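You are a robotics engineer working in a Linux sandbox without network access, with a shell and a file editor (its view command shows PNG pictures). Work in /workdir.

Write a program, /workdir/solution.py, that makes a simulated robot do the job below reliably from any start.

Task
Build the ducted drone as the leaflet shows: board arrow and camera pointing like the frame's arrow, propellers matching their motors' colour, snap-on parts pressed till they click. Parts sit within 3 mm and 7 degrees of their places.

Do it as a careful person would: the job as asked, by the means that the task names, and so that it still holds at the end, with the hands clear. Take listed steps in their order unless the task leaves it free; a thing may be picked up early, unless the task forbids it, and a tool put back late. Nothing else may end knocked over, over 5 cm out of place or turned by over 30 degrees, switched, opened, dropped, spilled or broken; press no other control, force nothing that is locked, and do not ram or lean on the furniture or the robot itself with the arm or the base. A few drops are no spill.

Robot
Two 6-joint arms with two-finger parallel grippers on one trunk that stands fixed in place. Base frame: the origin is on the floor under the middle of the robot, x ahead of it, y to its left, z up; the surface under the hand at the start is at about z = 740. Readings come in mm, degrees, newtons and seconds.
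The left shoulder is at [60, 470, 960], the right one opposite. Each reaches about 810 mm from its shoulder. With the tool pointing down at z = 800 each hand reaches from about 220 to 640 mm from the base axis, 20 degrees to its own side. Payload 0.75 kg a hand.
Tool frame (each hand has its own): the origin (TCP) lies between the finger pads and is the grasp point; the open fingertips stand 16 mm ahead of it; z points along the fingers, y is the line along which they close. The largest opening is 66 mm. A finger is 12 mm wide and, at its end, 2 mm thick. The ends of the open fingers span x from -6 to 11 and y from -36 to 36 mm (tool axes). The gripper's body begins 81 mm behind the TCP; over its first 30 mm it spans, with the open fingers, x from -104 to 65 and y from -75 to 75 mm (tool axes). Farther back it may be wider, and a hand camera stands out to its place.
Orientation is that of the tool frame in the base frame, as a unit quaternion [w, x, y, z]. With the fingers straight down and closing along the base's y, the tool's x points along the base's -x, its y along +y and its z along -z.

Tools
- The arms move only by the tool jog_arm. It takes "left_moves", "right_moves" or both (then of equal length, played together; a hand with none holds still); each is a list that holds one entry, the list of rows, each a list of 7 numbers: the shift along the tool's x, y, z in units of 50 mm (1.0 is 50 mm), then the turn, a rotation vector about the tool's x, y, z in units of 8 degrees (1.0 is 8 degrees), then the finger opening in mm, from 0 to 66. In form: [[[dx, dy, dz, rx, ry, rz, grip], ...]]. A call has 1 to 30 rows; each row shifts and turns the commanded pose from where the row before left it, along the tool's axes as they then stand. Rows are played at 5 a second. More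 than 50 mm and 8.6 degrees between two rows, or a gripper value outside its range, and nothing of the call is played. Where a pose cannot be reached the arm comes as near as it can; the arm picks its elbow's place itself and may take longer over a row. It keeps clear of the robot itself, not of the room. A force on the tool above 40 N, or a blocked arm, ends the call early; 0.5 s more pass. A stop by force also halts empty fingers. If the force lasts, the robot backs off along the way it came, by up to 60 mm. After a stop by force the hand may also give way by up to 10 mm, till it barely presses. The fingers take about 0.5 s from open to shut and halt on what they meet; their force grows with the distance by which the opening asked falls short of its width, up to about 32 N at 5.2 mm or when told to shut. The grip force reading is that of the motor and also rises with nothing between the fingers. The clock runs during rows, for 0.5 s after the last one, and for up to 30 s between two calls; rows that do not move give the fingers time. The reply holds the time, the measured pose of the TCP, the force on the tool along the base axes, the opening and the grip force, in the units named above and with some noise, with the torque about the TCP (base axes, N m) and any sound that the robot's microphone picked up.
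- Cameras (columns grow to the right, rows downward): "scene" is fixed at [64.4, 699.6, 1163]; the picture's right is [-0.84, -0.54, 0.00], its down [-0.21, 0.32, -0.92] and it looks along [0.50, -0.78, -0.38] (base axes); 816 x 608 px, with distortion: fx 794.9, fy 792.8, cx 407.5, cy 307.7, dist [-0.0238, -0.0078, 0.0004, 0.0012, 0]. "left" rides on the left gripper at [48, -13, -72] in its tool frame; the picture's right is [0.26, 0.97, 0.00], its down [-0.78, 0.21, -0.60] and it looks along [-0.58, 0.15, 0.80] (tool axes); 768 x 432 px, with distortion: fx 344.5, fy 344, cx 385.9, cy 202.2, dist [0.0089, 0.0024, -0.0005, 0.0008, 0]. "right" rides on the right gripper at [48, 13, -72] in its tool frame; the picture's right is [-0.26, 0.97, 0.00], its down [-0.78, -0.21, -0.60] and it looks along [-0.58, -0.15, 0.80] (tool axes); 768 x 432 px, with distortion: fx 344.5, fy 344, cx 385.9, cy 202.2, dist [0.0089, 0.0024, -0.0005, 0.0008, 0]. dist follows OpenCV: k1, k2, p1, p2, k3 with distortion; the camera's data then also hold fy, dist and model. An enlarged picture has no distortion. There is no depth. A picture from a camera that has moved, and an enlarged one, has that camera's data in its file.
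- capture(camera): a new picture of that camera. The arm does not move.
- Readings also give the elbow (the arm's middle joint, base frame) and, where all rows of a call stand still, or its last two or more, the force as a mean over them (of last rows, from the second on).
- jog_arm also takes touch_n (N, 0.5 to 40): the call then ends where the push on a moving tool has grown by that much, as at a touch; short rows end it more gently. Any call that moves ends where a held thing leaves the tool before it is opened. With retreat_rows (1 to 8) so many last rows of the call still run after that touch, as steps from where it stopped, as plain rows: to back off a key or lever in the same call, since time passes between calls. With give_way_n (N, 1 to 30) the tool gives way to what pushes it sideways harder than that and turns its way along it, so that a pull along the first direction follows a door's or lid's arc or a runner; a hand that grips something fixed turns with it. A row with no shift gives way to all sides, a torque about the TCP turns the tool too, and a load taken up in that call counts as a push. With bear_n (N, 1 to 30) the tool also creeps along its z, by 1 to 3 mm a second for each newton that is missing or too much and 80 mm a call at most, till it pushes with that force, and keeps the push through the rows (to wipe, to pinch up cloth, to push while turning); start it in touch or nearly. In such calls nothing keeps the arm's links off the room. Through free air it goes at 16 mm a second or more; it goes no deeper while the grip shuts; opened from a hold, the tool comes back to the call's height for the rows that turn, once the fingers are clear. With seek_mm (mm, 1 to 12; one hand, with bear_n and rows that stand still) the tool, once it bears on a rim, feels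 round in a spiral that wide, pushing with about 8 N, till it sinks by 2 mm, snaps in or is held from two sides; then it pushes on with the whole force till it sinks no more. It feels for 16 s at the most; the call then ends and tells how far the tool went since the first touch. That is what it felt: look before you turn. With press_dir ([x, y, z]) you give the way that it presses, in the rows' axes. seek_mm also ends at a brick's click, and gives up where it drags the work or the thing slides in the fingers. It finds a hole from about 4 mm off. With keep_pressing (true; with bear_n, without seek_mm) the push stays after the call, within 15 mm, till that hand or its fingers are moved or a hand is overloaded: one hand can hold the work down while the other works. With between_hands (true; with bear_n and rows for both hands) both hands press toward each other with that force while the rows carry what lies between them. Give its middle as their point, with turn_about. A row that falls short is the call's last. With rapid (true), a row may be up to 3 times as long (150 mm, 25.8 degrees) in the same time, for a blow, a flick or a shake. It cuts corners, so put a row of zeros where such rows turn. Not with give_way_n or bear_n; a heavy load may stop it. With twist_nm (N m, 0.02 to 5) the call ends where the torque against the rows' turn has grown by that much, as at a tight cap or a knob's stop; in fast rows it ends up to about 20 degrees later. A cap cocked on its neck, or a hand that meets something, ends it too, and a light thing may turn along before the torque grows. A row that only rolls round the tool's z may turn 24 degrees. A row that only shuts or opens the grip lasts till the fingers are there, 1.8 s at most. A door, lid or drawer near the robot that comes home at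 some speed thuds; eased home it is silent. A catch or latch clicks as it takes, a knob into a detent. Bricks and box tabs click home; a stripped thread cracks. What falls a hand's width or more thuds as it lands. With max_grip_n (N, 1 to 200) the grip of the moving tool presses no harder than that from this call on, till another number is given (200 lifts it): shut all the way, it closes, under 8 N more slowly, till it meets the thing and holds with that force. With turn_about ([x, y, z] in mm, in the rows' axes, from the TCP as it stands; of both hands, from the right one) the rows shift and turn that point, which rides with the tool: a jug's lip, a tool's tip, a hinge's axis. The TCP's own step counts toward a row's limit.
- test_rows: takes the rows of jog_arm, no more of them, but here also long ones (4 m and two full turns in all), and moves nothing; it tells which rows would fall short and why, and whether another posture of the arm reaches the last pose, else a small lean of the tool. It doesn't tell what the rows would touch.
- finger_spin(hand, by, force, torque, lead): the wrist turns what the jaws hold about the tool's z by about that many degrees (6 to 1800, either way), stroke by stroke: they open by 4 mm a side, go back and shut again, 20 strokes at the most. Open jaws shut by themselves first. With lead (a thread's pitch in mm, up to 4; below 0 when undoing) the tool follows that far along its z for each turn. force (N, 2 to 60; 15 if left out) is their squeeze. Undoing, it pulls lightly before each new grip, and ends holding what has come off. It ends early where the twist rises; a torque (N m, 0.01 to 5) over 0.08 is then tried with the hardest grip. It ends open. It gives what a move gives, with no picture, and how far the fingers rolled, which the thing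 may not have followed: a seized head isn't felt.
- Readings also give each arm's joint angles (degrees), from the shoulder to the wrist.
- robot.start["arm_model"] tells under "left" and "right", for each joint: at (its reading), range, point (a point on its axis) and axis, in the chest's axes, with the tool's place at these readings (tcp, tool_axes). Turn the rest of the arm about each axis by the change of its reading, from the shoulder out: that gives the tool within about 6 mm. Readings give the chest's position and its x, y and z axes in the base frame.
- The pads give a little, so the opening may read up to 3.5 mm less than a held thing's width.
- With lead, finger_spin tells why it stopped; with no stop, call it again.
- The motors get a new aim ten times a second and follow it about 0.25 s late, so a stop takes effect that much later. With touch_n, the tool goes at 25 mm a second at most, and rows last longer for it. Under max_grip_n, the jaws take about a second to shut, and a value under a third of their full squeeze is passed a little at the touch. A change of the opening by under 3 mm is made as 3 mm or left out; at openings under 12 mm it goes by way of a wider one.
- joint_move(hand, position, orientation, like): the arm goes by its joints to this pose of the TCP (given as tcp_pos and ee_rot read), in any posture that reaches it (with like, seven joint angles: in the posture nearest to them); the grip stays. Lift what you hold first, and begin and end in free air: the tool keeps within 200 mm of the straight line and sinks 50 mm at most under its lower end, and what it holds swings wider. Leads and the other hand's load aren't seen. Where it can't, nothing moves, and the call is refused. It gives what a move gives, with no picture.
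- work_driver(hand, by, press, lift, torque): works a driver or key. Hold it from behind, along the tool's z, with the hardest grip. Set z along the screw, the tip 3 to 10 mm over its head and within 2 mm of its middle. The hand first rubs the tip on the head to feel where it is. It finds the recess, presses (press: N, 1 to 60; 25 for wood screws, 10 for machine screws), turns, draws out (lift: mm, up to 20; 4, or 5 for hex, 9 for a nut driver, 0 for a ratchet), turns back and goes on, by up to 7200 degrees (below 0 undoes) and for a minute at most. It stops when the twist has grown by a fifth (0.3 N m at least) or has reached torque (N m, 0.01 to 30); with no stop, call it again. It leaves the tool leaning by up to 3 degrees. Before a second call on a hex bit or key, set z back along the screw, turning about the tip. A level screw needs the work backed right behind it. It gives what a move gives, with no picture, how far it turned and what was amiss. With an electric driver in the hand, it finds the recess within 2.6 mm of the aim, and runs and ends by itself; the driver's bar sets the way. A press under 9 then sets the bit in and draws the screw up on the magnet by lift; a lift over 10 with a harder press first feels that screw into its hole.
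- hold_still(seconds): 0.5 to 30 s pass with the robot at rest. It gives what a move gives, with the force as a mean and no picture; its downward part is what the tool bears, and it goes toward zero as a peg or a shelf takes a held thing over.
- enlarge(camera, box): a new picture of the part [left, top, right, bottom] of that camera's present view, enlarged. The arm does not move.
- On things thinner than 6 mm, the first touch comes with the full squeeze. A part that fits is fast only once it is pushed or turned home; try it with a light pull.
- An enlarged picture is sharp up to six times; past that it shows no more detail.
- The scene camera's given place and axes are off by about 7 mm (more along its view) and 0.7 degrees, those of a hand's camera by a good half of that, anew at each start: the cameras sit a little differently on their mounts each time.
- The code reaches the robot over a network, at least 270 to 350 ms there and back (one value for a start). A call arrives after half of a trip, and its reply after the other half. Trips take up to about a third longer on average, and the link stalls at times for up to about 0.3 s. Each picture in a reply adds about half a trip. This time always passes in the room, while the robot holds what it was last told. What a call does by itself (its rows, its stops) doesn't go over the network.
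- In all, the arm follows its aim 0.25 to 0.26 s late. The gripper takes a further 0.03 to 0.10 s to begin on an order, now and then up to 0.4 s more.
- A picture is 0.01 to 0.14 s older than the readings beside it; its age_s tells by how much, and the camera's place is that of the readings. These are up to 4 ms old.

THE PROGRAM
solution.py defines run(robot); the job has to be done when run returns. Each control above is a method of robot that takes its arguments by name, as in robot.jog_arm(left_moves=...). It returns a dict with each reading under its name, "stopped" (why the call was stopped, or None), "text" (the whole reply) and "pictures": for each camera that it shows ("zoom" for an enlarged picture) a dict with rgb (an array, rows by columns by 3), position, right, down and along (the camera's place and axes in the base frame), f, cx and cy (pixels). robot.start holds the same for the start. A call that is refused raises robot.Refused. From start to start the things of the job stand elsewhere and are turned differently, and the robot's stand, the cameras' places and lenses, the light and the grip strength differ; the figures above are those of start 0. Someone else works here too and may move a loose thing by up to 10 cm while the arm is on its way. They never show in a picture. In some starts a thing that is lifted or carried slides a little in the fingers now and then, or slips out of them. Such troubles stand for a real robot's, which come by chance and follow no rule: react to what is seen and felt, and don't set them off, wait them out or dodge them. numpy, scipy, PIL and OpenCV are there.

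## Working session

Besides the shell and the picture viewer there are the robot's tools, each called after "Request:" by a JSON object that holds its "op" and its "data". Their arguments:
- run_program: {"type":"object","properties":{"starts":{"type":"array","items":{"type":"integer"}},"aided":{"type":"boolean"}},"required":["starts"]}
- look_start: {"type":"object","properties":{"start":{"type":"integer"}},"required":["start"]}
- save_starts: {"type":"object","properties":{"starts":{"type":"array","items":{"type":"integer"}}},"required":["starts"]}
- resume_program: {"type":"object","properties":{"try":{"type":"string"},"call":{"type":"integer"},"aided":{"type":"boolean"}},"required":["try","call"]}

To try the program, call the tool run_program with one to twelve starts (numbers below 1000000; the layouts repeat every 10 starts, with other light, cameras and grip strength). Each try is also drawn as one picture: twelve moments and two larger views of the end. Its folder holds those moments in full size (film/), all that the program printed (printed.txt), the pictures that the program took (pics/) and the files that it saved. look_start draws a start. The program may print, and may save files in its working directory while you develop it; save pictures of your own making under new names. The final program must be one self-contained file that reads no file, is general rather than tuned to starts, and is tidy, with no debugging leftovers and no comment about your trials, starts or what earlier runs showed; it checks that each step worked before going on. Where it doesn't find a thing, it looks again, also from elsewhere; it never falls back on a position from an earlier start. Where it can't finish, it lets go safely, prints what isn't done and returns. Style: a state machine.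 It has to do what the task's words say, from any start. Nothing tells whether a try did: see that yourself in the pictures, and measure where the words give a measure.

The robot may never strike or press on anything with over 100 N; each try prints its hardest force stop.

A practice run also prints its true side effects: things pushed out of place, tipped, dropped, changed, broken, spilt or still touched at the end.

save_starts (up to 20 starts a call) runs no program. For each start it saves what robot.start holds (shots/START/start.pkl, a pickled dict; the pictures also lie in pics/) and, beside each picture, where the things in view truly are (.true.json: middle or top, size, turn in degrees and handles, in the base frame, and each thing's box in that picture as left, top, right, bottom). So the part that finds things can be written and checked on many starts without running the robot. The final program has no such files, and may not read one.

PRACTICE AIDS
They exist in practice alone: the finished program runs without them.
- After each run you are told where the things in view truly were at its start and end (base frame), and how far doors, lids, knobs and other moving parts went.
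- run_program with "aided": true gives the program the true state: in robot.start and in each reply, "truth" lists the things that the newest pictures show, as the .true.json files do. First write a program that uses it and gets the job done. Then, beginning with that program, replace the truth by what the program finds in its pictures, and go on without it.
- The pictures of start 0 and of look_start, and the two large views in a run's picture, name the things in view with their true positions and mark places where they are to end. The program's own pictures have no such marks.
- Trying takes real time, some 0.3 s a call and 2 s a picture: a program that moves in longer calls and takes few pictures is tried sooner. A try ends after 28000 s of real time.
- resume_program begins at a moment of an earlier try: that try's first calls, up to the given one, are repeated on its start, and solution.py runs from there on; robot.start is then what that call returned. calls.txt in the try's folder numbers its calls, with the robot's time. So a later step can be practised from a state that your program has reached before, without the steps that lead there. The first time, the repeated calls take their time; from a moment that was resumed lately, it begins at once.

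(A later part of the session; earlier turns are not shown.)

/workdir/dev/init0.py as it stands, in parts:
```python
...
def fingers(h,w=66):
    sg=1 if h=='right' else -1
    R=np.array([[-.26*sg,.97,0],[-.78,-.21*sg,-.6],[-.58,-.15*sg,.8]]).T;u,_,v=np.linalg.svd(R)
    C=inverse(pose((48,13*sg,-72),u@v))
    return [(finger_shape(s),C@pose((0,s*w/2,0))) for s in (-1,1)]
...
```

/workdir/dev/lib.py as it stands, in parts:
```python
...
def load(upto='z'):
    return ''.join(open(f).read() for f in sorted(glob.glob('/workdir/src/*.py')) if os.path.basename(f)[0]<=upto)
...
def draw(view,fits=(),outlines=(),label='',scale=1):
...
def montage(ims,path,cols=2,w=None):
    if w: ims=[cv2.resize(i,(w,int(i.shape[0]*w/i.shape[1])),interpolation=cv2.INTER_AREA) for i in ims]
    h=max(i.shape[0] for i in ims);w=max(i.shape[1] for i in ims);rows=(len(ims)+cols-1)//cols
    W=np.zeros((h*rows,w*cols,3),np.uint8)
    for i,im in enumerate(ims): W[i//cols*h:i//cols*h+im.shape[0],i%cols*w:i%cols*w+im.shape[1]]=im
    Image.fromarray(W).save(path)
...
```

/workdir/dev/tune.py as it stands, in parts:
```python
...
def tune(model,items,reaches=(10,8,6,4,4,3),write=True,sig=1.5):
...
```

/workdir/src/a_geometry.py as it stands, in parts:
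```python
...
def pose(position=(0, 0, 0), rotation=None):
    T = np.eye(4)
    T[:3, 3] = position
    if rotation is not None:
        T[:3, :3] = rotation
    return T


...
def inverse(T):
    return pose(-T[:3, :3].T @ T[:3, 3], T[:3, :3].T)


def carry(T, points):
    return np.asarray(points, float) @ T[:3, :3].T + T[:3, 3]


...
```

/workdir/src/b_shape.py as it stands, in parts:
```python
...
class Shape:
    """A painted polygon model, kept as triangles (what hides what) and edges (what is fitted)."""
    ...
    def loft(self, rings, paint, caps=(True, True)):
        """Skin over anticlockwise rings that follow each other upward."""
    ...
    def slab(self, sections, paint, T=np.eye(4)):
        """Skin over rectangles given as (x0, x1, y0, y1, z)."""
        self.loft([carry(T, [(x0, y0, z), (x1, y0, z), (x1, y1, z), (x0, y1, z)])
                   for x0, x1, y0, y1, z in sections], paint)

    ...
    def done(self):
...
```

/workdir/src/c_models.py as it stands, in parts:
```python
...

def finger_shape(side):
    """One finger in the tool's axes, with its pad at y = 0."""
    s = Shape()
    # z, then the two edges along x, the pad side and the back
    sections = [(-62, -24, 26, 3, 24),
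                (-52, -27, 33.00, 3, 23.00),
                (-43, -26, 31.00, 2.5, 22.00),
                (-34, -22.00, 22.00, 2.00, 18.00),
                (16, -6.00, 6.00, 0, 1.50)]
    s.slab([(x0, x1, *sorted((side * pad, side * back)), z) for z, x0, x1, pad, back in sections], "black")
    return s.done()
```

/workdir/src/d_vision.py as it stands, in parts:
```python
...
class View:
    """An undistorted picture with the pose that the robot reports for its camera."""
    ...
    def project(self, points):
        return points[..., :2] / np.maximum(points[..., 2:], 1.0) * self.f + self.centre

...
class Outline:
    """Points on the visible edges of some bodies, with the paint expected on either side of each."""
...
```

```bash
cd /workdir && cat dev/tune.py dev/init0.py solution.py dev/exp_common.py; ls shots/0 shots/0/pics; cat shots/0/pics/000_scene.true.json | head -60
```

```text
# bundle adjustment of the two-decimal literals of one model function over fitted pictures
import sys,re;sys.path.insert(0,'dev')
from lib import *
import lib
FN=dict(frame='frame_shape',board='board_shape',canopy='canopy_shape',battery='battery_shape',duct='duct_shape',prop='propeller_shape',antenna='antenna_shape',finger='finger_shape')
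def tune(model,items,reaches=(10,8,6,4,4,3),write=True,sig=1.5):
    src=open('src/c_models.py').read()
    m=re.search(r'def %s\(.*?return s.done\(\)\n'%FN[model],src,re.S);code=m.group(0)
    toks=[t for t in re.finditer(r'(?<![\d.])\d+\.\d\d(?!\d)',code) if t.group(0)!='0.05']
    x0=np.array([float(t.group(0)) for t in toks]);x=x0.copy()
    def text(x,fmt):
        o='';p=0
        for t,v in zip(toks,x): o+=code[p:t.start()]+fmt%v;p=t.end()
        return o+code[p:]
    def build(x,kind):
        g=dict(vars(lib));exec(text(x,'(%.6f)'),g)
        if model=='finger': return [g[FN[model]](s) for s in (-1,1)]
        return [g[FN[model]](*([kind] if model=='prop' else []))]
    for it in items: it['view']=View(it['pic'],it['gains'])
    n=len(x)
    for reach in reaches:
        kinds={it['kind'] for it in items}
        S={k:build(x,k) for k in kinds}
        D={k:[np.array([(b[j].points-S[k][j].points)/.01 for b in bs]) for j in range(len(S[k]))] for k in kinds for bs in [[build(x+.01*e,k) for e in np.eye(n)]]}
        for it in items:
            v=it['view'];T=it['pose'];mem=it.get('members',[np.eye(4)])
            up=it.get('up',T[:3,2])
            o=Outline(v,[(s,T@M) for s,M in zip(S[it['kind']],mem)],it['others'],up,3.0);it['o']=o
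            it['pl'],it['me']=o.search(v,reach);it['loc']=carry(inverse(T),o.points)
            dl=np.zeros((n,len(o.points),3))
            for j,(s,M) in enumerate(zip(S[it['kind']],mem)):
                k=o.body==j;e=s.edges[o.edge[k]];d=D[it['kind']][j]
                dl[:,k]=(d[:,e[:,0]]*(1-o.share[k,None])+d[:,e[:,1]]*o.share[k,None])@M[:3,:3].T
            it['dl']=dl
        xs=x.copy()
        for width in np.geomspace(reach/1.5,max(reach/5,.8),6):
            N=n+6*len(items);H=np.zeros((N,N));b=np.zeros(N)
            H[:n,:n]+=np.eye(n)/sig**2;b[:n]+=(x0-x)/sig**2
            for i,it in enumerate(items):
                v,T,o=it['view'],it['pose'],it['o']
                pts=carry(T,it['loc']+np.einsum('k,kpj->pj',x-xs,it['dl']))
                mv=((v.project(pts)-o.pixels)*o.across).sum(1);w,off=matches(it['pl'],it['me'],mv,width)
                J=o.jacobian(v,pts);Jf=np.c_[np.einsum('pj,kpj->pk',J@T[:3,:3],it['dl']),J,np.cross(pts-T[:3,3],J)]
                w=w/(2*width)**2;ix=np.r_[0:n,n+6*i:n+6*i+6]
                H[np.ix_(ix,ix)]+=Jf.T@(Jf*w[:,None]);b[ix]+=Jf.T@(w*off)
                B=it.get('belief',np.diag(1/np.r_[[12,12,8] if it['scene'] else [10,10,3],[(.7 if it['scene'] else 2)*DEG]*3]**2));ix=ix[n:]
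                H[np.ix_(ix,ix)]+=B;b[ix]+=B@gap(it['prior'],T)
                it['hits']=(it['me']*(np.abs(it['pl']-mv[:,None])<1.5)).max(1)
            d=np.linalg.solve(H,b);x+=d[:n]
            for i,it in enumerate(items): it['pose']=nudged(it['pose'],d[n+6*i:n+6*i+6])
    sd=np.sqrt(np.diag(np.linalg.inv(H))[:n])
    print(model,' '.join(f'{a:.2f}>{b:.2f}'+(f'({s:.1f})' if s>.25 else '') for a,b,s in zip(x0,x,sd)))
    print('  q',np.array([it['hits'].mean() for it in items]))
    if write: open('src/c_models.py','w').write(src[:m.start()]+text(x,'%.2f').replace('--','')+src[m.end():])
    ims=[]
    for it in items:
        class F: outline=it['o'];hits=it['hits']
        ims.append(crop(draw(it['view'],[F]),it['o'].pixels))
        for k in ('view','o','pl','me','loc','dl','hits'): del it[k]
    return ims
if __name__=='__main__':
    items=pickle.load(open(sys.argv[1],'rb'));ims=[]
    for model in sys.argv[2:]:
        ims+=tune(model,[it for it in items if it['kind']==model or model=='prop' and it['kind'] in('orange','green')])
    pickle.dump(items,open(sys.argv[1],'wb'))
    montage(ims[:12],'/tmp/a.png',3)
# first fits on the exploration pictures of start 0, by a shift search around the reported camera pose
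import sys;sys.path.insert(0,'dev')
from lib import *
P={}
for r in ('005','006'):
    for k,v in pickle.load(open(f'runs/{r}_start0/pics.pkl','rb')).items(): P[r+k]=v
def W(x,y,yaw): return level(x,y,740,(yaw-90)*DEG)
OBJ=dict(frame=('frame',W(528,-92,-90)),board=('board',W(426,-342,-57)),canopy=('canopy',W(683-1,-406,-90)),battery=('battery',W(515,-414,-4)),
 d0=('duct',W(377,72,-97)),d1=('duct',W(385,-189,-73)),d2=('duct',W(618,-285,-90)),d3=('duct',W(545,60,-61)),
 p0=('orange',W(428,254,-90)),p1=('green',W(579,239,-93)),p2=('orange',W(636,209,-112)),p3=('green',W(521,200,-127)),ant=('antenna',W(708,199,-86)))
SH=dict(frame=frame_shape(),board=board_shape(),canopy=canopy_shape(),battery=battery_shape(),duct=duct_shape(),orange=propeller_shape('orange'),green=propeller_shape('green'),antenna=antenna_shape())
JOBS=[('005board_a_z','board'),('005board_b_z','board'),('005sc_board0','board'),('005batt_a_z','battery'),('005batt_b_z','battery'),('005sc_battery0','battery'),
('005can_a_z','canopy'),('005can_b_z','canopy'),('006sc_canopy0','canopy'),('006duct_a','d1'),('006duct_b','d1'),('006sc_duct1','d0'),('006sc_duct2','d1'),('006sc_duct3','d2'),
('005prop_a_z','p0'),('005prop_b_z','p0'),('005prop_c_z','p3'),('005sc_push-on0','p0'),('005sc_push-on3','p3'),('005sc_antenna0','ant'),('005ant_a_z','ant'),
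('005sc_frame0','frame'),('006frame_a','frame'),('006frame_b','frame'),('006frame_c','frame'),('006frame_d','frame'),('006frame_e','frame'),('006frame_f','frame')]
def fingers(h,w=66):
    sg=1 if h=='right' else -1
    R=np.array([[-.26*sg,.97,0],[-.78,-.21*sg,-.6],[-.58,-.15*sg,.8]]).T;u,_,v=np.linalg.svd(R)
    C=inverse(pose((48,13*sg,-72),u@v))
    return [(finger_shape(s),C@pose((0,s*w/2,0))) for s in (-1,1)]
def shiftsearch(v,sh,T,up,rng,others):
    best=None
    o=Outline(v,[(sh,T)],[],up,6)
    if len(o.points)<10: return T
    col=tint(v.rgb);S=np.mgrid[-rng:rng+1:3,-rng:rng+1:3].reshape(2,-1).T
    sc=np.zeros(len(S));gx=cv2.GaussianBlur(col,(0,0),1.5)
    for p,a,p0,p1,st in zip(o.pixels,o.across,*o.paint,o.step):
        def g(q): q=np.clip(np.round(q).astype(int),0,[v.width-1,v.height-1]);return gx[q[:,1],q[:,0]]
        l,r=g(p+S-4*a),g(p+S+4*a)
        m=(((l[:,:2]-TINTS[p0,:2])/TINTS[p0,2:4])**2).sum(1)+(((r[:,:2]-TINTS[p1,:2])/TINTS[p1,2:4])**2).sum(1)+((r[:,2]-l[:,2]-st)/.5)**2
        d=norm(r-l);sc+=d/(d+.15)/(1+(m/9)**2)
    s=S[sc.argmax()];c=v.project(T[:3,3])
    return pose((0,0,0),aligning(unit(v.ray(c)),unit(v.ray(c+s))))@T
if __name__=='__main__':
  out=[];ims=[]
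  for k,o in JOBS:
    v=View(P[k],(1.1,1,.9));kind,Tw=OBJ[o];T=inverse(v.read)@Tw;up=v.read[2,:3]
    sc='sc_' in k
    if sc: T=pose((0,0,0),np.eye(3))@T
    oth=[] if sc else fingers('left' if o[0] in 'pa' else 'right')
    T=shiftsearch(v,SH[kind],T,up,150 if not sc else 90,oth)
    f=Fit(v,[(SH[kind],np.eye(4))],T,np.diag(np.r_[[8]*3,[(1 if sc else 4)*DEG]*3]**2),oth,up,(30,16,8,4))
    e=gap(v.read,Tw@inverse(f.pose))
    print(k,o,round(f.quality,2),f.count,e[:3],e[3:]/DEG)
    out.append(dict(pic=P[k],name=k,kind=kind,pose=f.pose,others=oth,scene=sc,q=f.quality,prior=inverse(v.read)@Tw,gains=(1.1,1,.9)))
    ims.append(draw(v,[f],label=k))
  pickle.dump(out,open('dev/cal0.pkl','wb'))
  montage(ims,'/tmp/a.png',5,400)
import numpy as np, pickle
from scipy.spatial.transform import Rotation as Rot
def q2R(q): return Rot.from_quat([q[1],q[2],q[3],q[0]]).as_matrix()
def expm(v): return Rot.from_rotvec(v).as_matrix()
def logm(R): return Rot.from_matrix(R).as_rotvec()
DOWN=np.diag([-1.,1,-1])
def Rz(a): return Rot.from_euler('z',a,degrees=True).as_matrix()
def Ry(a): return Rot.from_euler('y',a,degrees=True).as_matrix()
def Rx(a): return Rot.from_euler('x',a,degrees=True).as_matrix()
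IDX=[0,1,3,4,5,6]
class Kin:
    def __init__(s,start,h):
        m=start['arm_model'][h];c=np.array([0,0,960.])
        s.q0=np.radians(np.array(m['at'])[IDX]);s.P=np.array(m['point'])[IDX]+c;s.A=np.array(m['axis'])[IDX]
        s.A/=np.linalg.norm(s.A,axis=1)[:,None]
        s.p0=np.array(m['tcp'])+c;u,_,v=np.linalg.svd(np.array(m['tool_axes']).T);s.R0=u@v
    def fk(s,q):
        R=np.eye(3);t=np.zeros(3);A=[];P=[]
        for a,p,d in zip(s.A,s.P,q-s.q0):
            A.append(R@a);P.append(R@p+t);E=expm(a*d);t=t+R@(p-E@p);R=R@E
        p=R@s.p0+t;A=np.array(A)
        return p,R@s.R0,np.vstack([np.cross(A,p-np.array(P)).T,A.T])
    def ik(s,p,R,q):
        q=q.copy()
        for _ in range(60):
            pc,Rc,J=s.fk(q);e=np.r_[p-pc,logm(R@Rc.T)*200];J[3:]*=200
            if np.linalg.norm(e)<1e-4:break
            d=np.linalg.solve(J.T@J+np.eye(6)*1,J.T@e);q+=d*min(1,.3/np.abs(d).max())
        return q
class Arm:
    def __init__(s,robot,h,log):
        s.r=robot;s.h=h;s.k=Kin(robot.start,h);s.log=log;s.g=66
        s.p=np.array(robot.start[h+'_tcp_pos']);s.R=q2R(robot.start[h+'_ee_rot']);s.q=s.k.q0.copy()
    def sync(s,p,R):
        x,y,z,w=Rot.from_matrix(R).as_quat()
        o=s.r.joint_move(hand=s.h,position=[float(v) for v in p],orientation=[float(v) for v in (w,x,y,z)])
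        s.p=np.array(p,float);s.R=R;s.q=s.k.ik(s.p,R,np.radians(np.array(o[s.h+'_joint angles'])[IDX]));s.note(o,'sync');return o
    def note(s,o,tag):
        s.log.append(dict(h=s.h,tag=tag,p=s.p.copy(),R=s.R.copy(),q=s.q.copy(),o={k:v for k,v in o.items() if k!='pictures'}))
    def rows(s,p,R,step=30):
        p=np.array(p,float);rv=logm(s.R.T@R)
        n=int(max(1,np.ceil(np.linalg.norm(p-s.p)/step),np.ceil(np.degrees(np.linalg.norm(rv))/8)))
        rows=[];Rc=s.R
        for i in range(n):
            rows.append([float(v) for v in [*(Rc.T@(p-s.p)/n/50),*(np.degrees(rv)/n/8),s.g]]);Rc=Rc@expm(rv/n)
        s.p=p;s.R=R;s.q=s.k.ik(p,R,s.q)
        return rows
    def play(s,rows,tag='',wait=0,**k):
        o=s.r.jog_arm(**{s.h+'_moves':[rows+[[0,0,0,0,0,0,s.g]]*wait]},**k);s.note(o,tag)
        if o['stopped'] or 'reach' in o['text']: print(tag,o['text'])
        return o
    def go(s,p,R,g=None,step=30,tag='',wait=0,**k):
        if g is not None: s.g=g
        return s.play(s.rows(p,R,step),tag,wait,**k)
    def goq(s,q,tag='',wait=0,**k):
        p,R,_=s.k.fk(q);return s.go(p,R,tag=tag,wait=wait,**k)
def proj(c,P):
    d=np.array(P,float)-c['position'];z=d@c['along']
    return np.array([c['cx']+c['f']*(d@c['right'])/z,c['cy']+c['f']*(d@c['down'])/z]),z
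def zoom(robot,cam,c,P,rad):
    u,z=proj(c,P);H,W=c['rgb'].shape[:2];h=max(rad*c['f']/z,H/12);w=h*W/H
    h=min(h,H/2);w=min(w,W/2)
    x=np.clip(u[0],w,W-w);y=np.clip(u[1],h,H-h)
    return robot.enlarge(camera=cam,box=[int(x-w),int(y-h),int(x+w),int(y+h)])['pictures']['zoom']
def reach(A,p,R,g=None):
    p=np.array(p,float);o=A.go(p+[0,0,4],R,g,wait=1)
    for i in range(3):
        e=p-o[A.h+'_tcp_pos']
        if np.linalg.norm(e)<1.5: break
        o=A.go(A.p+e*.8,R)
    return o
def run(robot):
    log=[];pics={}
    T=robot.start['truth'];sc=robot.start['pictures']['scene']
    def th(n,i=0): return np.array([t['centre'] for t in T if n in t['name']][i])
    A=Arm(robot,'right',log);L=Arm(robot,'left',log)
    A.sync([350,-250,900],DOWN);L.sync([350,250,900],DOWN)
    def snap(A,name,box=[0,0,768,432]):
        o=robot.enlarge(camera=A.h,box=box);c=o['pictures']['zoom'];c['log']=A.log[-1];pics[name]=c
    for H in (A,L):
        for g in (66,40,20,0):
            H.go(H.p,H.R,g,wait=5);snap(H,f'fing_{H.h}{g}')
        H.go(H.p,H.R,66,wait=5)
    for i,yaw in enumerate((0,-57,33,-147)):
        o=L.go([400,180,830],Rz(yaw)@DOWN,wait=2)
        pics[f'scf{i}']=zoom(robot,'scene',sc,np.array(o['left_tcp_pos'])+[0,0,60],110);pics[f'scf{i}']['log']=log[-1]
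    L.go([300,400,900],DOWN)
    for n,i in (('duct',0),('duct',1),('duct',2),('duct',3),('canopy',0)):
        pics[f'sc_{n}{i}']=zoom(robot,'scene',sc,th(n,i),40)
    pics['sc_frame']=zoom(robot,'scene',sc,th('frame'),70)
    pics['sc_all']=robot.enlarge(camera='scene',box=[100,200,640,600])['pictures']['zoom']
    def view(A,name,P,yaw,tilt,dist,off=0,box=[0,0,768,432]):
        R=Rz(yaw)@Ry(-tilt)@DOWN
        sg=1 if A.h=='right' else -1
        loc=np.array([48,13*sg,-72])+dist*np.array([-.58+off,-.15*sg,.8])/np.linalg.norm([-.58+off,-.15,.8])
        p=P-R@loc; p[2]+=4
        A.go([*A.p[:2],850],A.R);A.go([*p[:2],850],R);A.go(p,R,wait=2)
        snap(A,name,box)
    B=[160,40,610,293]
    view(A,'duct_a',np.array([385,-189,753]),0,-15,160,.2,B)
    view(A,'duct_b',np.array([385,-189,753]),50,15,170,0,B)
    view(A,'frame_a',th('frame'),20,0,200,0,B)
    view(A,'frame_b',th('frame'),60,15,200,0,B)
    view(A,'frame_c',th('frame')+[-54,-58,0],30,10,150,0,B)
    view(A,'frame_d',th('frame'),40,15,160,.25,B)
    view(A,'frame_e',th('frame'),-10,0,230,0,B)
    A.go([*A.p[:2],850],A.R)
    P=th('frame')
    R=Rz(90)@Ry(-25)@DOWN
    reach(A,[P[0],P[1],830],R,66);snap(A,'frame_f')
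    pickle.dump(pics,open('pics.pkl','wb'))
def proj(c,P):
    d=np.array(P,float)-c['position'];z=d@c['along']
    return np.array([c['cx']+c['f']*(d@c['right'])/z,c['cy']+c['f']*(d@c['down'])/z]),z
def zoom(robot,cam,c,P,rad):
    u,z=proj(c,P);H,W=c['rgb'].shape[:2];h=max(rad*c['f']/z,H/12);w=h*W/H
    h=min(h,H/2);w=min(w,W/2)
    x=np.clip(u[0],w,W-w);y=np.clip(u[1],h,H-h)
    return robot.enlarge(camera=cam,box=[int(x-w),int(y-h),int(x+w),int(y+h)])['pictures']['zoom']
def reach(A,p,R,g=None):
    p=np.array(p,float);o=A.go(p+[0,0,4],R,g,wait=1)
    for i in range(3):
        e=p-o[A.h+'_tcp_pos']
        if np.linalg.norm(e)<1.5: break
        o=A.go(A.p+e*.8,R)
    return o
shots/0:
pics
start.pkl

shots/0/pics:
000_left.json
000_left.png
000_left.true.json
000_right.json
000_right.png
000_right.true.json
000_scene.json
000_scene.png
000_scene.true.json
{"time_s": 0.0, "things": [{"name": "ducted drone frame", "centre": [528.0, -92.0, 756.0], "size": [144.0, 136.0, 32.0], "yaw": -90.0, "tilt": 0, "foot_top_z": [740.0, 772.0], "box": [372, 294, 516, 372]}, {"name": "flight board", "centre": [426.0, -342.0, 746.0], "size": [34.0, 34.0, 13.0], "yaw": -57.0, "tilt": 0, "foot_top_z": [740.0, 753.0], "box": [582, 286, 610, 300]}, {"name": "propeller duct", "centre": [377.0, 72.0, 753.0], "size": [85.0, 85.0, 26.0], "yaw": -97.0, "tilt": 0, "foot_top_z": [740.0, 766.0], "box": [449, 389, 538, 457]}, {"name": "propeller duct", "centre": [385.0, -189.0, 753.0], "size": [85.0, 85.0, 26.0], "yaw": -73.0, "tilt": 0, "foot_top_z": [740.0, 766.0], "box": [549, 308, 621, 354]}, {"name": "propeller duct", "centre": [618.0, -285.0, 753.0], "size": [85.0, 85.0, 26.0], "yaw": -90.0, "tilt": 0, "foot_top_z": [740.0, 766.0], "box": [431, 255, 490, 291]}, {"name": "propeller duct", "centre":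 [545.0, 60.0, 753.0], "size": [85.0, 85.0, 26.0], "yaw": -61.0, "tilt": 0, "foot_top_z": [740.0, 766.0], "box": [323, 347, 403, 404]}, {"name": "push-on propeller", "centre": [428.0, 254.0, 748.0], "size": [76.0, 13.0, 16.0], "yaw": -90.0, "tilt": 0, "foot_top_z": [740.0, 756.0], "box": [307, 483, 367, 530]}, {"name": "push-on propeller", "centre": [579.0, 239.0, 748.0], "size": [76.0, 13.0, 16.0], "yaw": -93.0, "tilt": 0, "foot_top_z": [740.0, 756.0], "box": [192, 426, 256, 462]}, {"name": "push-on propeller", "centre": [636.0, 209.0, 748.0], "size": [76.0, 13.0, 16.0], "yaw": -112.0, "tilt": 0, "foot_top_z": [740.0, 756.0], "box": [169, 404, 241, 428]}, {"name": "push-on propeller", "centre": [521.0, 200.0, 748.0], "size": [76.0, 13.0, 16.0], "yaw": -127.0, "tilt": 0, "foot_top_z": [740.0, 756.0], "box": [257, 432, 335, 452]}, {"name": "camera canopy", "centre": [683.0, -406.0, 754.0], "size": [43.0, 65.0, 29.0], "yaw": -90.0, "tilt": 0, "foot_top_z": [740.0, 769.0], "box": [441, 231, 482, 256]}, {"name": "clip-in battery", "centre": [515.0, -414.0, 749.0], "size": [19.0, 58.0, 18.0], "yaw": -4.0, "tilt": 0, "foot_top_z": [740.0, 758.0], "box": [545, 254, 573, 276]}, {"name": "video antenna", "centre": [708.0, 199.0, 762.0], "size": [16.0, 16.0, 45.0], "yaw": -86.0, "tilt": 0, "foot_top_z": [740.0, 785.0], "box": [154, 356, 173, 398]}, {"name": "thumb nut", "centre": [450.0, 337.0, 746.0], "size": [19.0, 20.0, 13.0], "yaw": -90.0, "tilt": 0, "foot_top_z": [740.0, 753.0], "box": [238, 532, 265, 559]}, {"name": "thumb nut", "centre": [508.0, 337.0, 746.0], "size": [19.0, 20.0, 13.0], "yaw": -90.0, "tilt": 0, "foot_top_z": [740.0, 753.0], "box": [187, 507, 213, 533]}, {"name": "spacer", "centre": [450.0, 387.0, 752.0], "size": [12.0, 12.0, 24.0], "yaw": -90.0, "tilt": 0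, "foot_top_z": [740.0, 764.0], "box": [193, 559, 215, 597]}]}
```

View /workdir/start0/pics/000_scene.png

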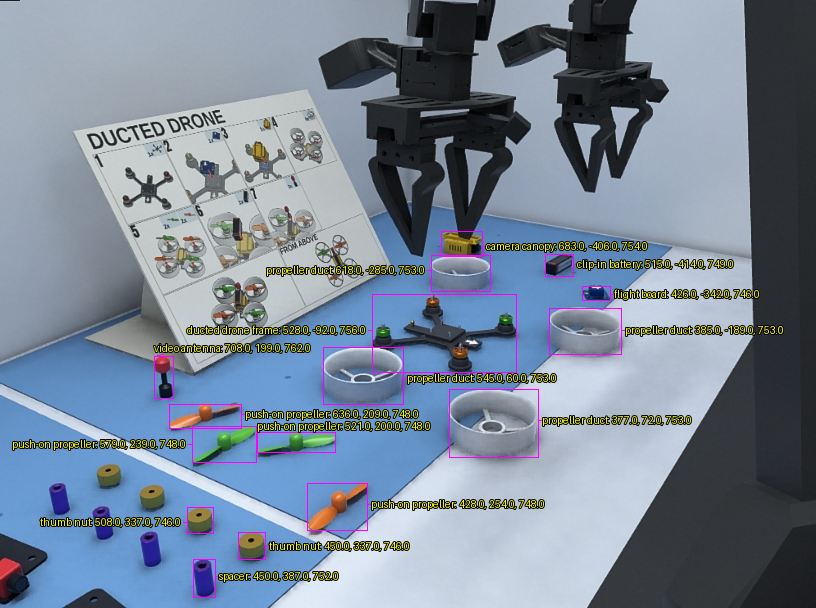

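View /workdir/start0/pics/000_right.png

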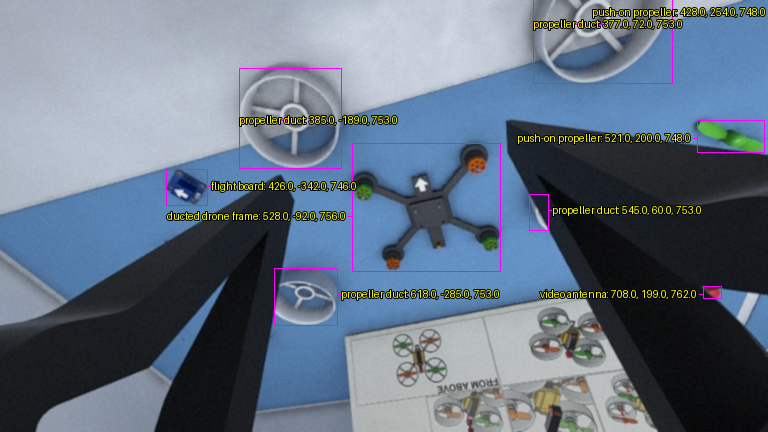

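View /workdir/start0/pics/000_left.png

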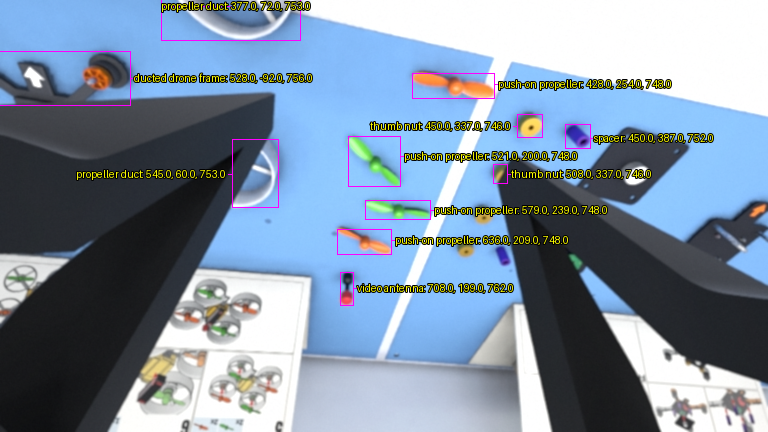

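```bash
cd /workdir && cat > dev/lay2.py <<'E'
import json,numpy as np,pickle,glob
for s in range(10):
    T={}
    for ss in (s,s+10):
      for c in ('scene','left','right'):
        for t in json.load(open(f'shots/{ss}/pics/000_{c}.true.json'))['things']:
            T[(t['name'],round(t['centre'][0]/15),round(t['centre'][1]/15))]=t
    out=[]
    for k,t in sorted(T.items()):
        n=t['name'];x,y,_=t['centre']
        sh={'ducted drone frame':'F','flight board':'B','propeller duct':'D','push-on propeller':'P','camera canopy':'C','clip-in battery':'Y','video antenna':'A'}.get(n)
        if not sh: continue
        rl,rr=np.hypot(x-60,y-470),np.hypot(x-60,y+470)
        az=np.degrees(np.arctan2(y-470,x-60)) if rl<rr else np.degrees(np.arctan2(y+470,x-60))
        e=f"{sh}({x:.0f},{y:.0f}){'L' if rl<rr else 'R'}{min(rl,rr):.0f}"
        if sh=='P': e+=f"/{(t['yaw']-az+90)%180-90:.0f}"
        if sh in 'FCYB': e+=f"/{(t['yaw']-90-az+180)%360-180:.0f}"
        out.append(e)
    print(s,' '.join(out))
s=pickle.load(open('shots/0/start.pkl','rb'));print(s['arm_model']['right']);print(s.keys())
E
python3 dev/lay2.py
```

```text
0 C(683,-406)R626/174 Y(515,-414)R458/-101 F(528,-92)R602/141 B(426,-342)R388/-166 D(377,72)L509 D(385,-189)R430 D(545,60)L635 D(618,-285)R588 P(428,254)L427/-60 P(521,200)L534/83 P(579,239)L568/-69 P(636,209)L632/-88 A(708,199)L702
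1 C(583,-395)R528/152 Y(502,-362)R455/-88 F(569,-67)R649/145 B(467,-438)R408/-159 D(441,78)L547 D(453,-256)R447 D(566,97)L629 D(599,-266)R576 P(421,207)L447/-51 P(455,263)L446/-58 P(580,255)L563/87 P(660,179)L667/-82 A(722,244)L700
2 C(631,-398)R576/159 Y(530,-399)R475/-103 F(555,-118)R607/140 B(468,-388)R416/-173 D(367,0)R561 D(372,-217)R402 D(634,-310)R596 D(654,93)L704 P(460,124)L529/-38 P(462,218)L474/-35 P(601,208)L601/-53 P(676,214)L667/-58 A(570,135)L610
3 C(614,-356)R566/156 Y(527,-423)R469/-106 F(566,-56)R654/123 B(449,-356)R405/170 D(394,-173)R447 D(393,67)L523 D(592,-249)R576 D(630,99)L680 P(452,166)L496/-69 P(530,141)L574/-41 P(579,246)L565/-83 P(644,218)L636/-79 A(712,208)L703
4 C(632,-401)R576/179 Y(520,-418)R463/-89 F(531,-91)R605/159 B(461,-423)R404/-152 D(462,-289)R441 D(477,100)L557 D(652,-268)R626 D(649,67)L714 P(353,142)L440/-65 P(456,228)L464/-43 P(553,250)L540/-47 P(649,202)L647/-55 A(553,145)L590
5 C(610,-416)R553/175 Y(547,-366)R498/-96 F(561,-122)R610/144 B(324,-356)R288/168 D(402,-255)R404 D(398,54)L536 D(520,81)L602 D(578,-258)R560 P(322,196)L379/-4 P(479,225)L485/-79 P(607,242)L593/-75 P(612,90)L670/-66 A(662,257)L639
6 C(607,-360)R558/177 Y(504,-418)R447/-110 F(524,-111)R587/146 B(324,-291)R319/157 D(439,102)L528 D(490,-264)R477 D(573,108)L628 D(676,-264)R650 P(358,222)L388/-51 P(468,240)L468/-72 P(571,213)L572/-63 P(620,216)L615/-65 A(678,191)L678
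7 C(645,-353)R597/175 Y(553,-395)R499/-74 F(587,-107)R640/160 B(496,-429)R438/161 D(418,-257)R417 D(500,65)L598 D(624,-265)R600 D(637,60)L708 P(423,239)L430/-79 P(501,195)L520/-79 P(553,258)L537/-55 P(623,240)L608/-45 A(656,176)L665
8 C(685,-413)R628/166 Y(546,-369)R496/-101 F(539,-114)R597/179 B(550,-440)R491/172 D(469,-291)R446 D(501,55)L606 D(629,-292)R596 D(637,71)L702 P(395,112)L490/-37 P(443,215)L460/-69 P(527,164)L558/-66 P(672,192)L672/-79 A(601,145)L631
9 C(720,-379)R666/-175 Y(543,-429)R485/-82 F(568,-104)R626/128 B(365,-378)R319/-154 D(407,-259)R406 D(471,88)L561 D(528,-268)R510 D(602,115)L648 P(368,140)L451/-76 P(466,208)L483/-79 P(549,214)L552/-66 P(605,228)L596/-70 A(663,228)L650
{'at': [54.14, 26.5, 0.0, 67.11, 0.03, 87.33, 53.8], 'range': [[-175.0, 175.0], [-104.0, 70.0], [0.0, 0.0], [2.0, 178.0], [-175.0, 175.0], [-105.0, 126.0], [-175.0, 175.0]], 'point': [[60.0, -470.0, -48.0], [60.0, -470.0, 0.0], [60.0, -470.0, 0.0], [169.6, -318.3, 241.9], [286.6, -156.5, 229.3], [345.0, -75.7, 223.0], [344.0, -77.0, 118.3]], 'axis': [[0.0, 0.0, 1.0], [-0.8105, 0.5858, 0.0], [0.0, 0.0, 0.0], [-0.8105, 0.5858, 0.0], [0.5846, 0.8089, -0.063], [-0.8105, 0.5858, 0.0006], [-0.0101, -0.013, -0.9999]], 'slides': [False, False, False, False, False, False, False], 'tcp': [343.1, -78.2, 23.3], 'tool_axes': [[-0.9999, -0.0051, 0.0093], [-0.0052, 0.9999, -0.0129], [-0.0093, -0.013, -0.9999]]}
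dict_keys(['stopped', 'text', 't', 'left_tcp_pos', 'left_ee_rot', 'left_force', 'left_moment', 'left_grip_width', 'left_grasp_force', 'left_joint angles', 'left_elbow', 'right_tcp_pos', 'right_ee_rot', 'right_force', 'right_moment', 'right_grip_width', 'right_grasp_force', 'right_joint angles', 'right_elbow', 'chest position', 'chest axes', 'pictures', 'arm_model'])
```

```bash
cd /workdir && cat > /tmp/m.py <<'E'
import sys;sys.path.insert(0,'dev')
from lib import *
P=pickle.load(open('runs/006_start0/pics.pkl','rb'))
ims=[]
for i in range(4):
    c=P[f'scf{i}'];v=View(c);im=c['rgb'].copy()
    o=c['log']['o'];q=o['left_ee_rot'];T=pose(o['left_tcp_pos'],Rotation.from_quat([*q[1:],q[0]]).as_matrix())
    C=inverse(v.read)@T
    for z in range(20,-161,-20):
        for x in range(-120,81,20):
            p=v.project(carry(C,[x,0,z]));cv2.circle(im,(int(p[0]),int(p[1])),2,(255,0,0) if x and z else (0,255,0),-1)
    ims.append(im)
montage(ims,'/tmp/a.png',2)
E
python3 /tmp/m.py
```

```text
(no output)
```

View /tmp/a.png

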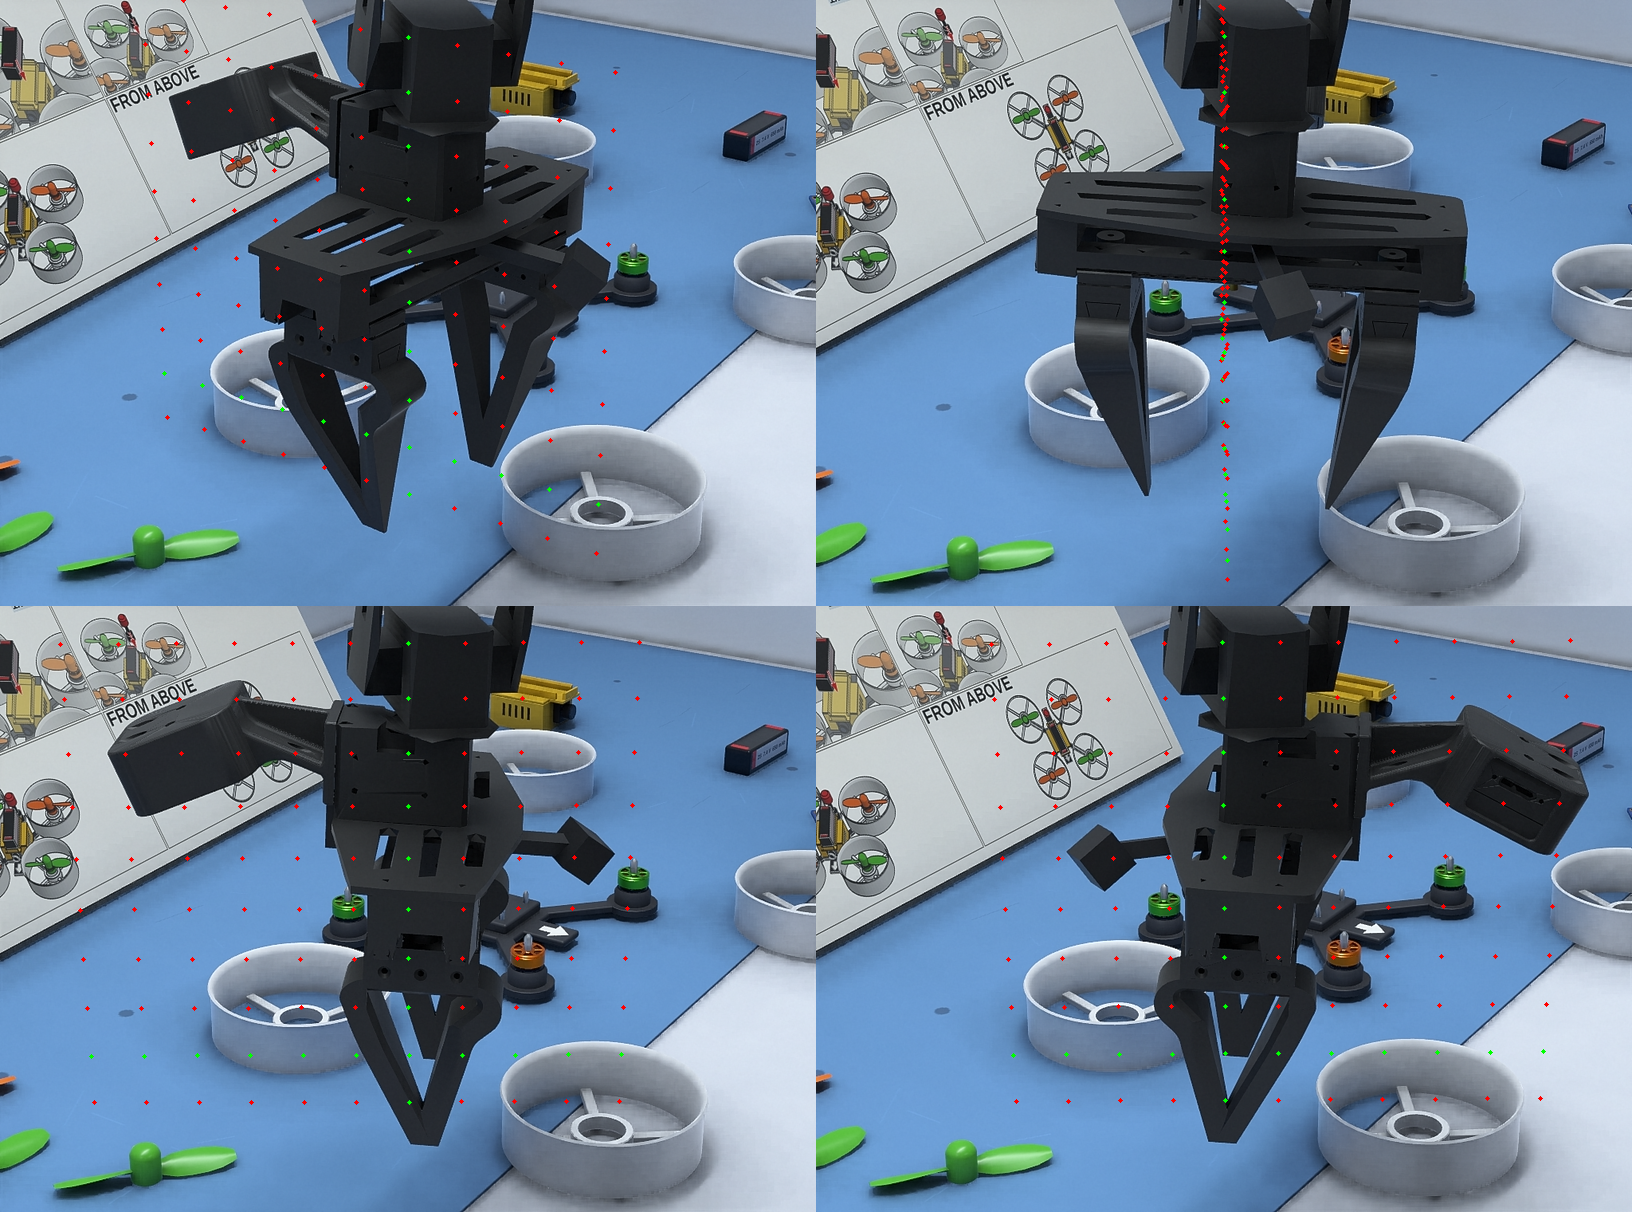

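```bash
cd /workdir && cat > /tmp/m.py <<'E'
import sys;sys.path.insert(0,'dev')
from lib import *
from init0 import fingers
P=pickle.load(open('runs/006_start0/pics.pkl','rb'))
ims=[]
for g in (66,40,20,0):
  for h in ('left','right'):
    c=P[f'fing_{h}{g}'];v=View(c);w=c['log']['o'][h+'_grip_width']
    o=Outline(v,fingers(h,w),[],v.read[2,:3],4)
    v.rgb=255*(v.rgb/255)**.6
    ims.append(draw(v,outlines=[o],label=f'{h} {w}'))
    print(c['rgb'].shape,c['f'],c['cx'],c['cy'])
montage(ims,'/tmp/a.png',2)
E
python3 /tmp/m.py
```

```text
(435, 768, 3) 347.8 386.7 203.5
(435, 768, 3) 347.8 386.7 203.5
(435, 768, 3) 347.8 386.7 203.5
(435, 768, 3) 347.8 386.7 203.5
(435, 768, 3) 347.8 386.7 203.5
(435, 768, 3) 347.8 386.7 203.5
(435, 768, 3) 347.8 386.7 203.5
(435, 768, 3) 347.8 386.7 203.5
```

View /tmp/a.png

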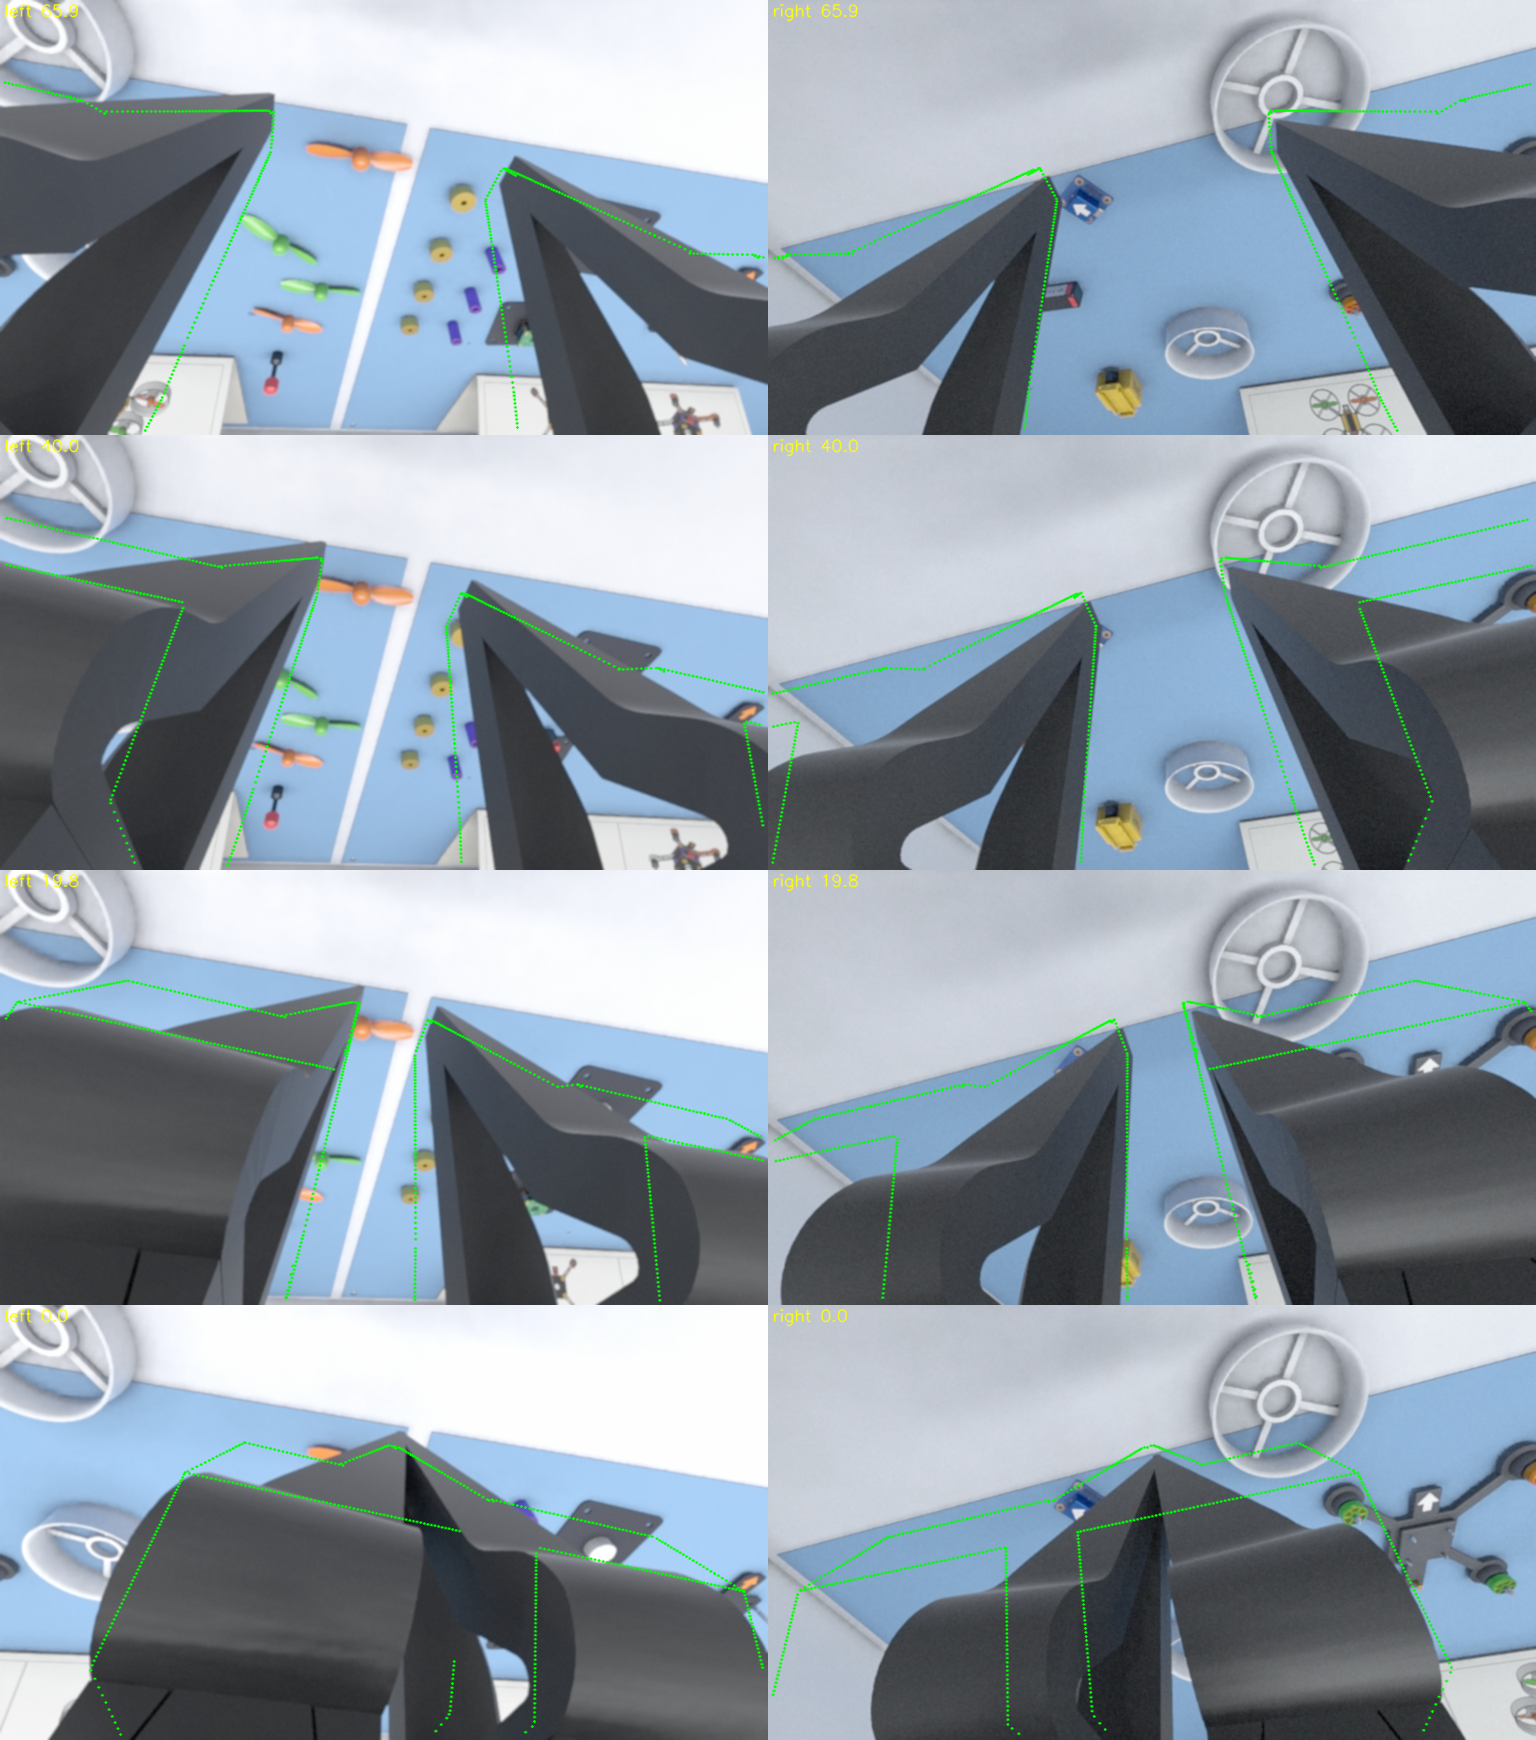

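```bash
cd /workdir && python3 - <<'E'
import re
s=open('src/c_models.py').read()
i=s.index('def finger_shape')
s=s[:i]+'''def finger_shape(side):
    """The tapered end of one finger in the tool's axes, with its pad at y = 0."""
    s = Shape()
    # z, then the two edges along x, the pad side and the back
    sections = [(-30, -19.50, 18.50, 1.50, 17.00), (16, -5.50, 6.50, 0.10, 2.00)]
    rings = [[(x0, side * pad, z), (x1, side * pad, z), (x1, side * back, z), (x0, side * back, z)][::side]
             for z, x0, x1, pad, back in sections]
    s.loft(np.array(rings), "black", (False, True))
    return s.done()


def knuckle_shape(side):
    """The rest of that finger. It is drawn a little too large, since it only serves to hide things."""
    s = Shape()
    sections = [(-62, -26, 26, 1, 25), (-54, -27, 32, 1, 25), (-44, -26, 32, 1, 24), (-27, -20, 19.5, 0.5, 18.5)]
    s.slab([(x0, x1, *sorted((side * pad, side * back)), z) for z, x0, x1, pad, back in sections], "black")
    return s.done()
'''
open('src/c_models.py','w').write(s)
t=open('dev/tune.py').read()
t=t.replace("N=n+6*len(items);","G={};[G.setdefault(it.get('group',id(it)),len(G)) for it in items];N=n+6*len(G);")
t=t.replace("v,T,o=it['view'],it['pose'],it['o']","v,T,o=it['view'],it['pose'],it['o'];i=G[it.get('group',id(it))]")
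t=t.replace("for i,it in enumerate(items): it['pose']=","for it in items: i=G[it.get('group',id(it))];it['pose']=")
t=t.replace("it['others'],up,3.0)","it['others']+[(s,T@M) for s,M in it.get('riders',[])],up,3.0)")
open('dev/tune.py','w').write(t)
E
cat > dev/fing0.py <<'E'
import sys;sys.path.insert(0,'dev')
from tune import *
def undist(c):
    K=np.array([[c['f'],0,c['cx']],[0,c['fy'],c['cy']],[0,0,1]]);K2=K.copy();K2[1,1]=c['f']
    d=dict(c);d['rgb']=cv2.undistort(c['rgb'],K,np.array(c['dist']),None,K2);return d
def tool(o,h):
    q=o[h+'_ee_rot'];return pose(o[h+'_tcp_pos'],Rotation.from_quat([*q[1:],q[0]]).as_matrix())
items=[]
def add(c,o,h,g):
    v=View(c);T=inverse(v.read)@tool(o,h);w=o[h+'_grip_width']
    mem=[pose((0,s*w/2,0)) for s in (-1,1)]
    items.append(dict(pic=c,gains=(1.1,1,.9),kind='finger',pose=T,prior=T,members=mem,up=v.read[2,:3],others=[],riders=[(knuckle_shape(s),m) for s,m in zip((-1,1),mem)],scene=False,group=g,h=h,
      belief=np.diag(1/np.r_[[2.3]*3,[.25*DEG]*3]**2)))
P=pickle.load(open('runs/006_start0/pics.pkl','rb'))
for g in (66,40,20):
  for h in ('left','right'):
    c=P[f'fing_{h}{g}'];add(c,c['log']['o'],h,h)
for s in range(1,20):
    o=pickle.load(open(f'shots/{s}/start.pkl','rb'))
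    for h in ('left','right'): add(undist(o['pictures'][h]),o,h,(s,h))
ims=tune('finger',items,(30,24,20,14,10,6,4,3))
E=np.array([gap(inverse(it['pose']),inverse(it['prior'])) for it in items[4:]]);E[:,3:]/=DEG
for k in (0,1): print(E[k::2].mean(0),E[k::2].std(0))
print(E[:2])
montage(ims[:12],'/tmp/a.png',2)
E
python3 dev/fing0.py
```

```text
finger 19.50>17.78(0.4) 18.50>17.71(0.3) 1.50>4.44 17.00>21.85(0.3) 5.50>1.42(0.3) 6.50>8.72(0.3) 0.10>-0.01 2.00>1.23
  q [0.83 0.89 0.79 0.9  0.88 0.89 0.78 0.88 0.9  0.87 0.87 0.87 0.86 0.78 0.85 0.82 0.69 0.89 0.87 0.95 0.79 0.84 0.83 0.87 0.77 0.89 0.75 0.87 0.85 0.88 0.75 0.83 0.84 0.86 0.82 0.85 0.88 0.88 0.85
 0.93 0.78 0.89 0.86 0.88]
[ 0.12 -0.13 -0.2   0.   -0.03 -0.12] [3.22 2.74 4.57 0.14 0.12 0.28]
[-1.11  0.14  0.36 -0.03 -0.01 -0.07] [3.53 2.01 3.07 0.19 0.2  0.4 ]
[[-3.04 -0.53  2.88  0.16  0.04 -0.18]
 [ 4.42 -1.49 -0.67 -0.15  0.34  0.03]]
```

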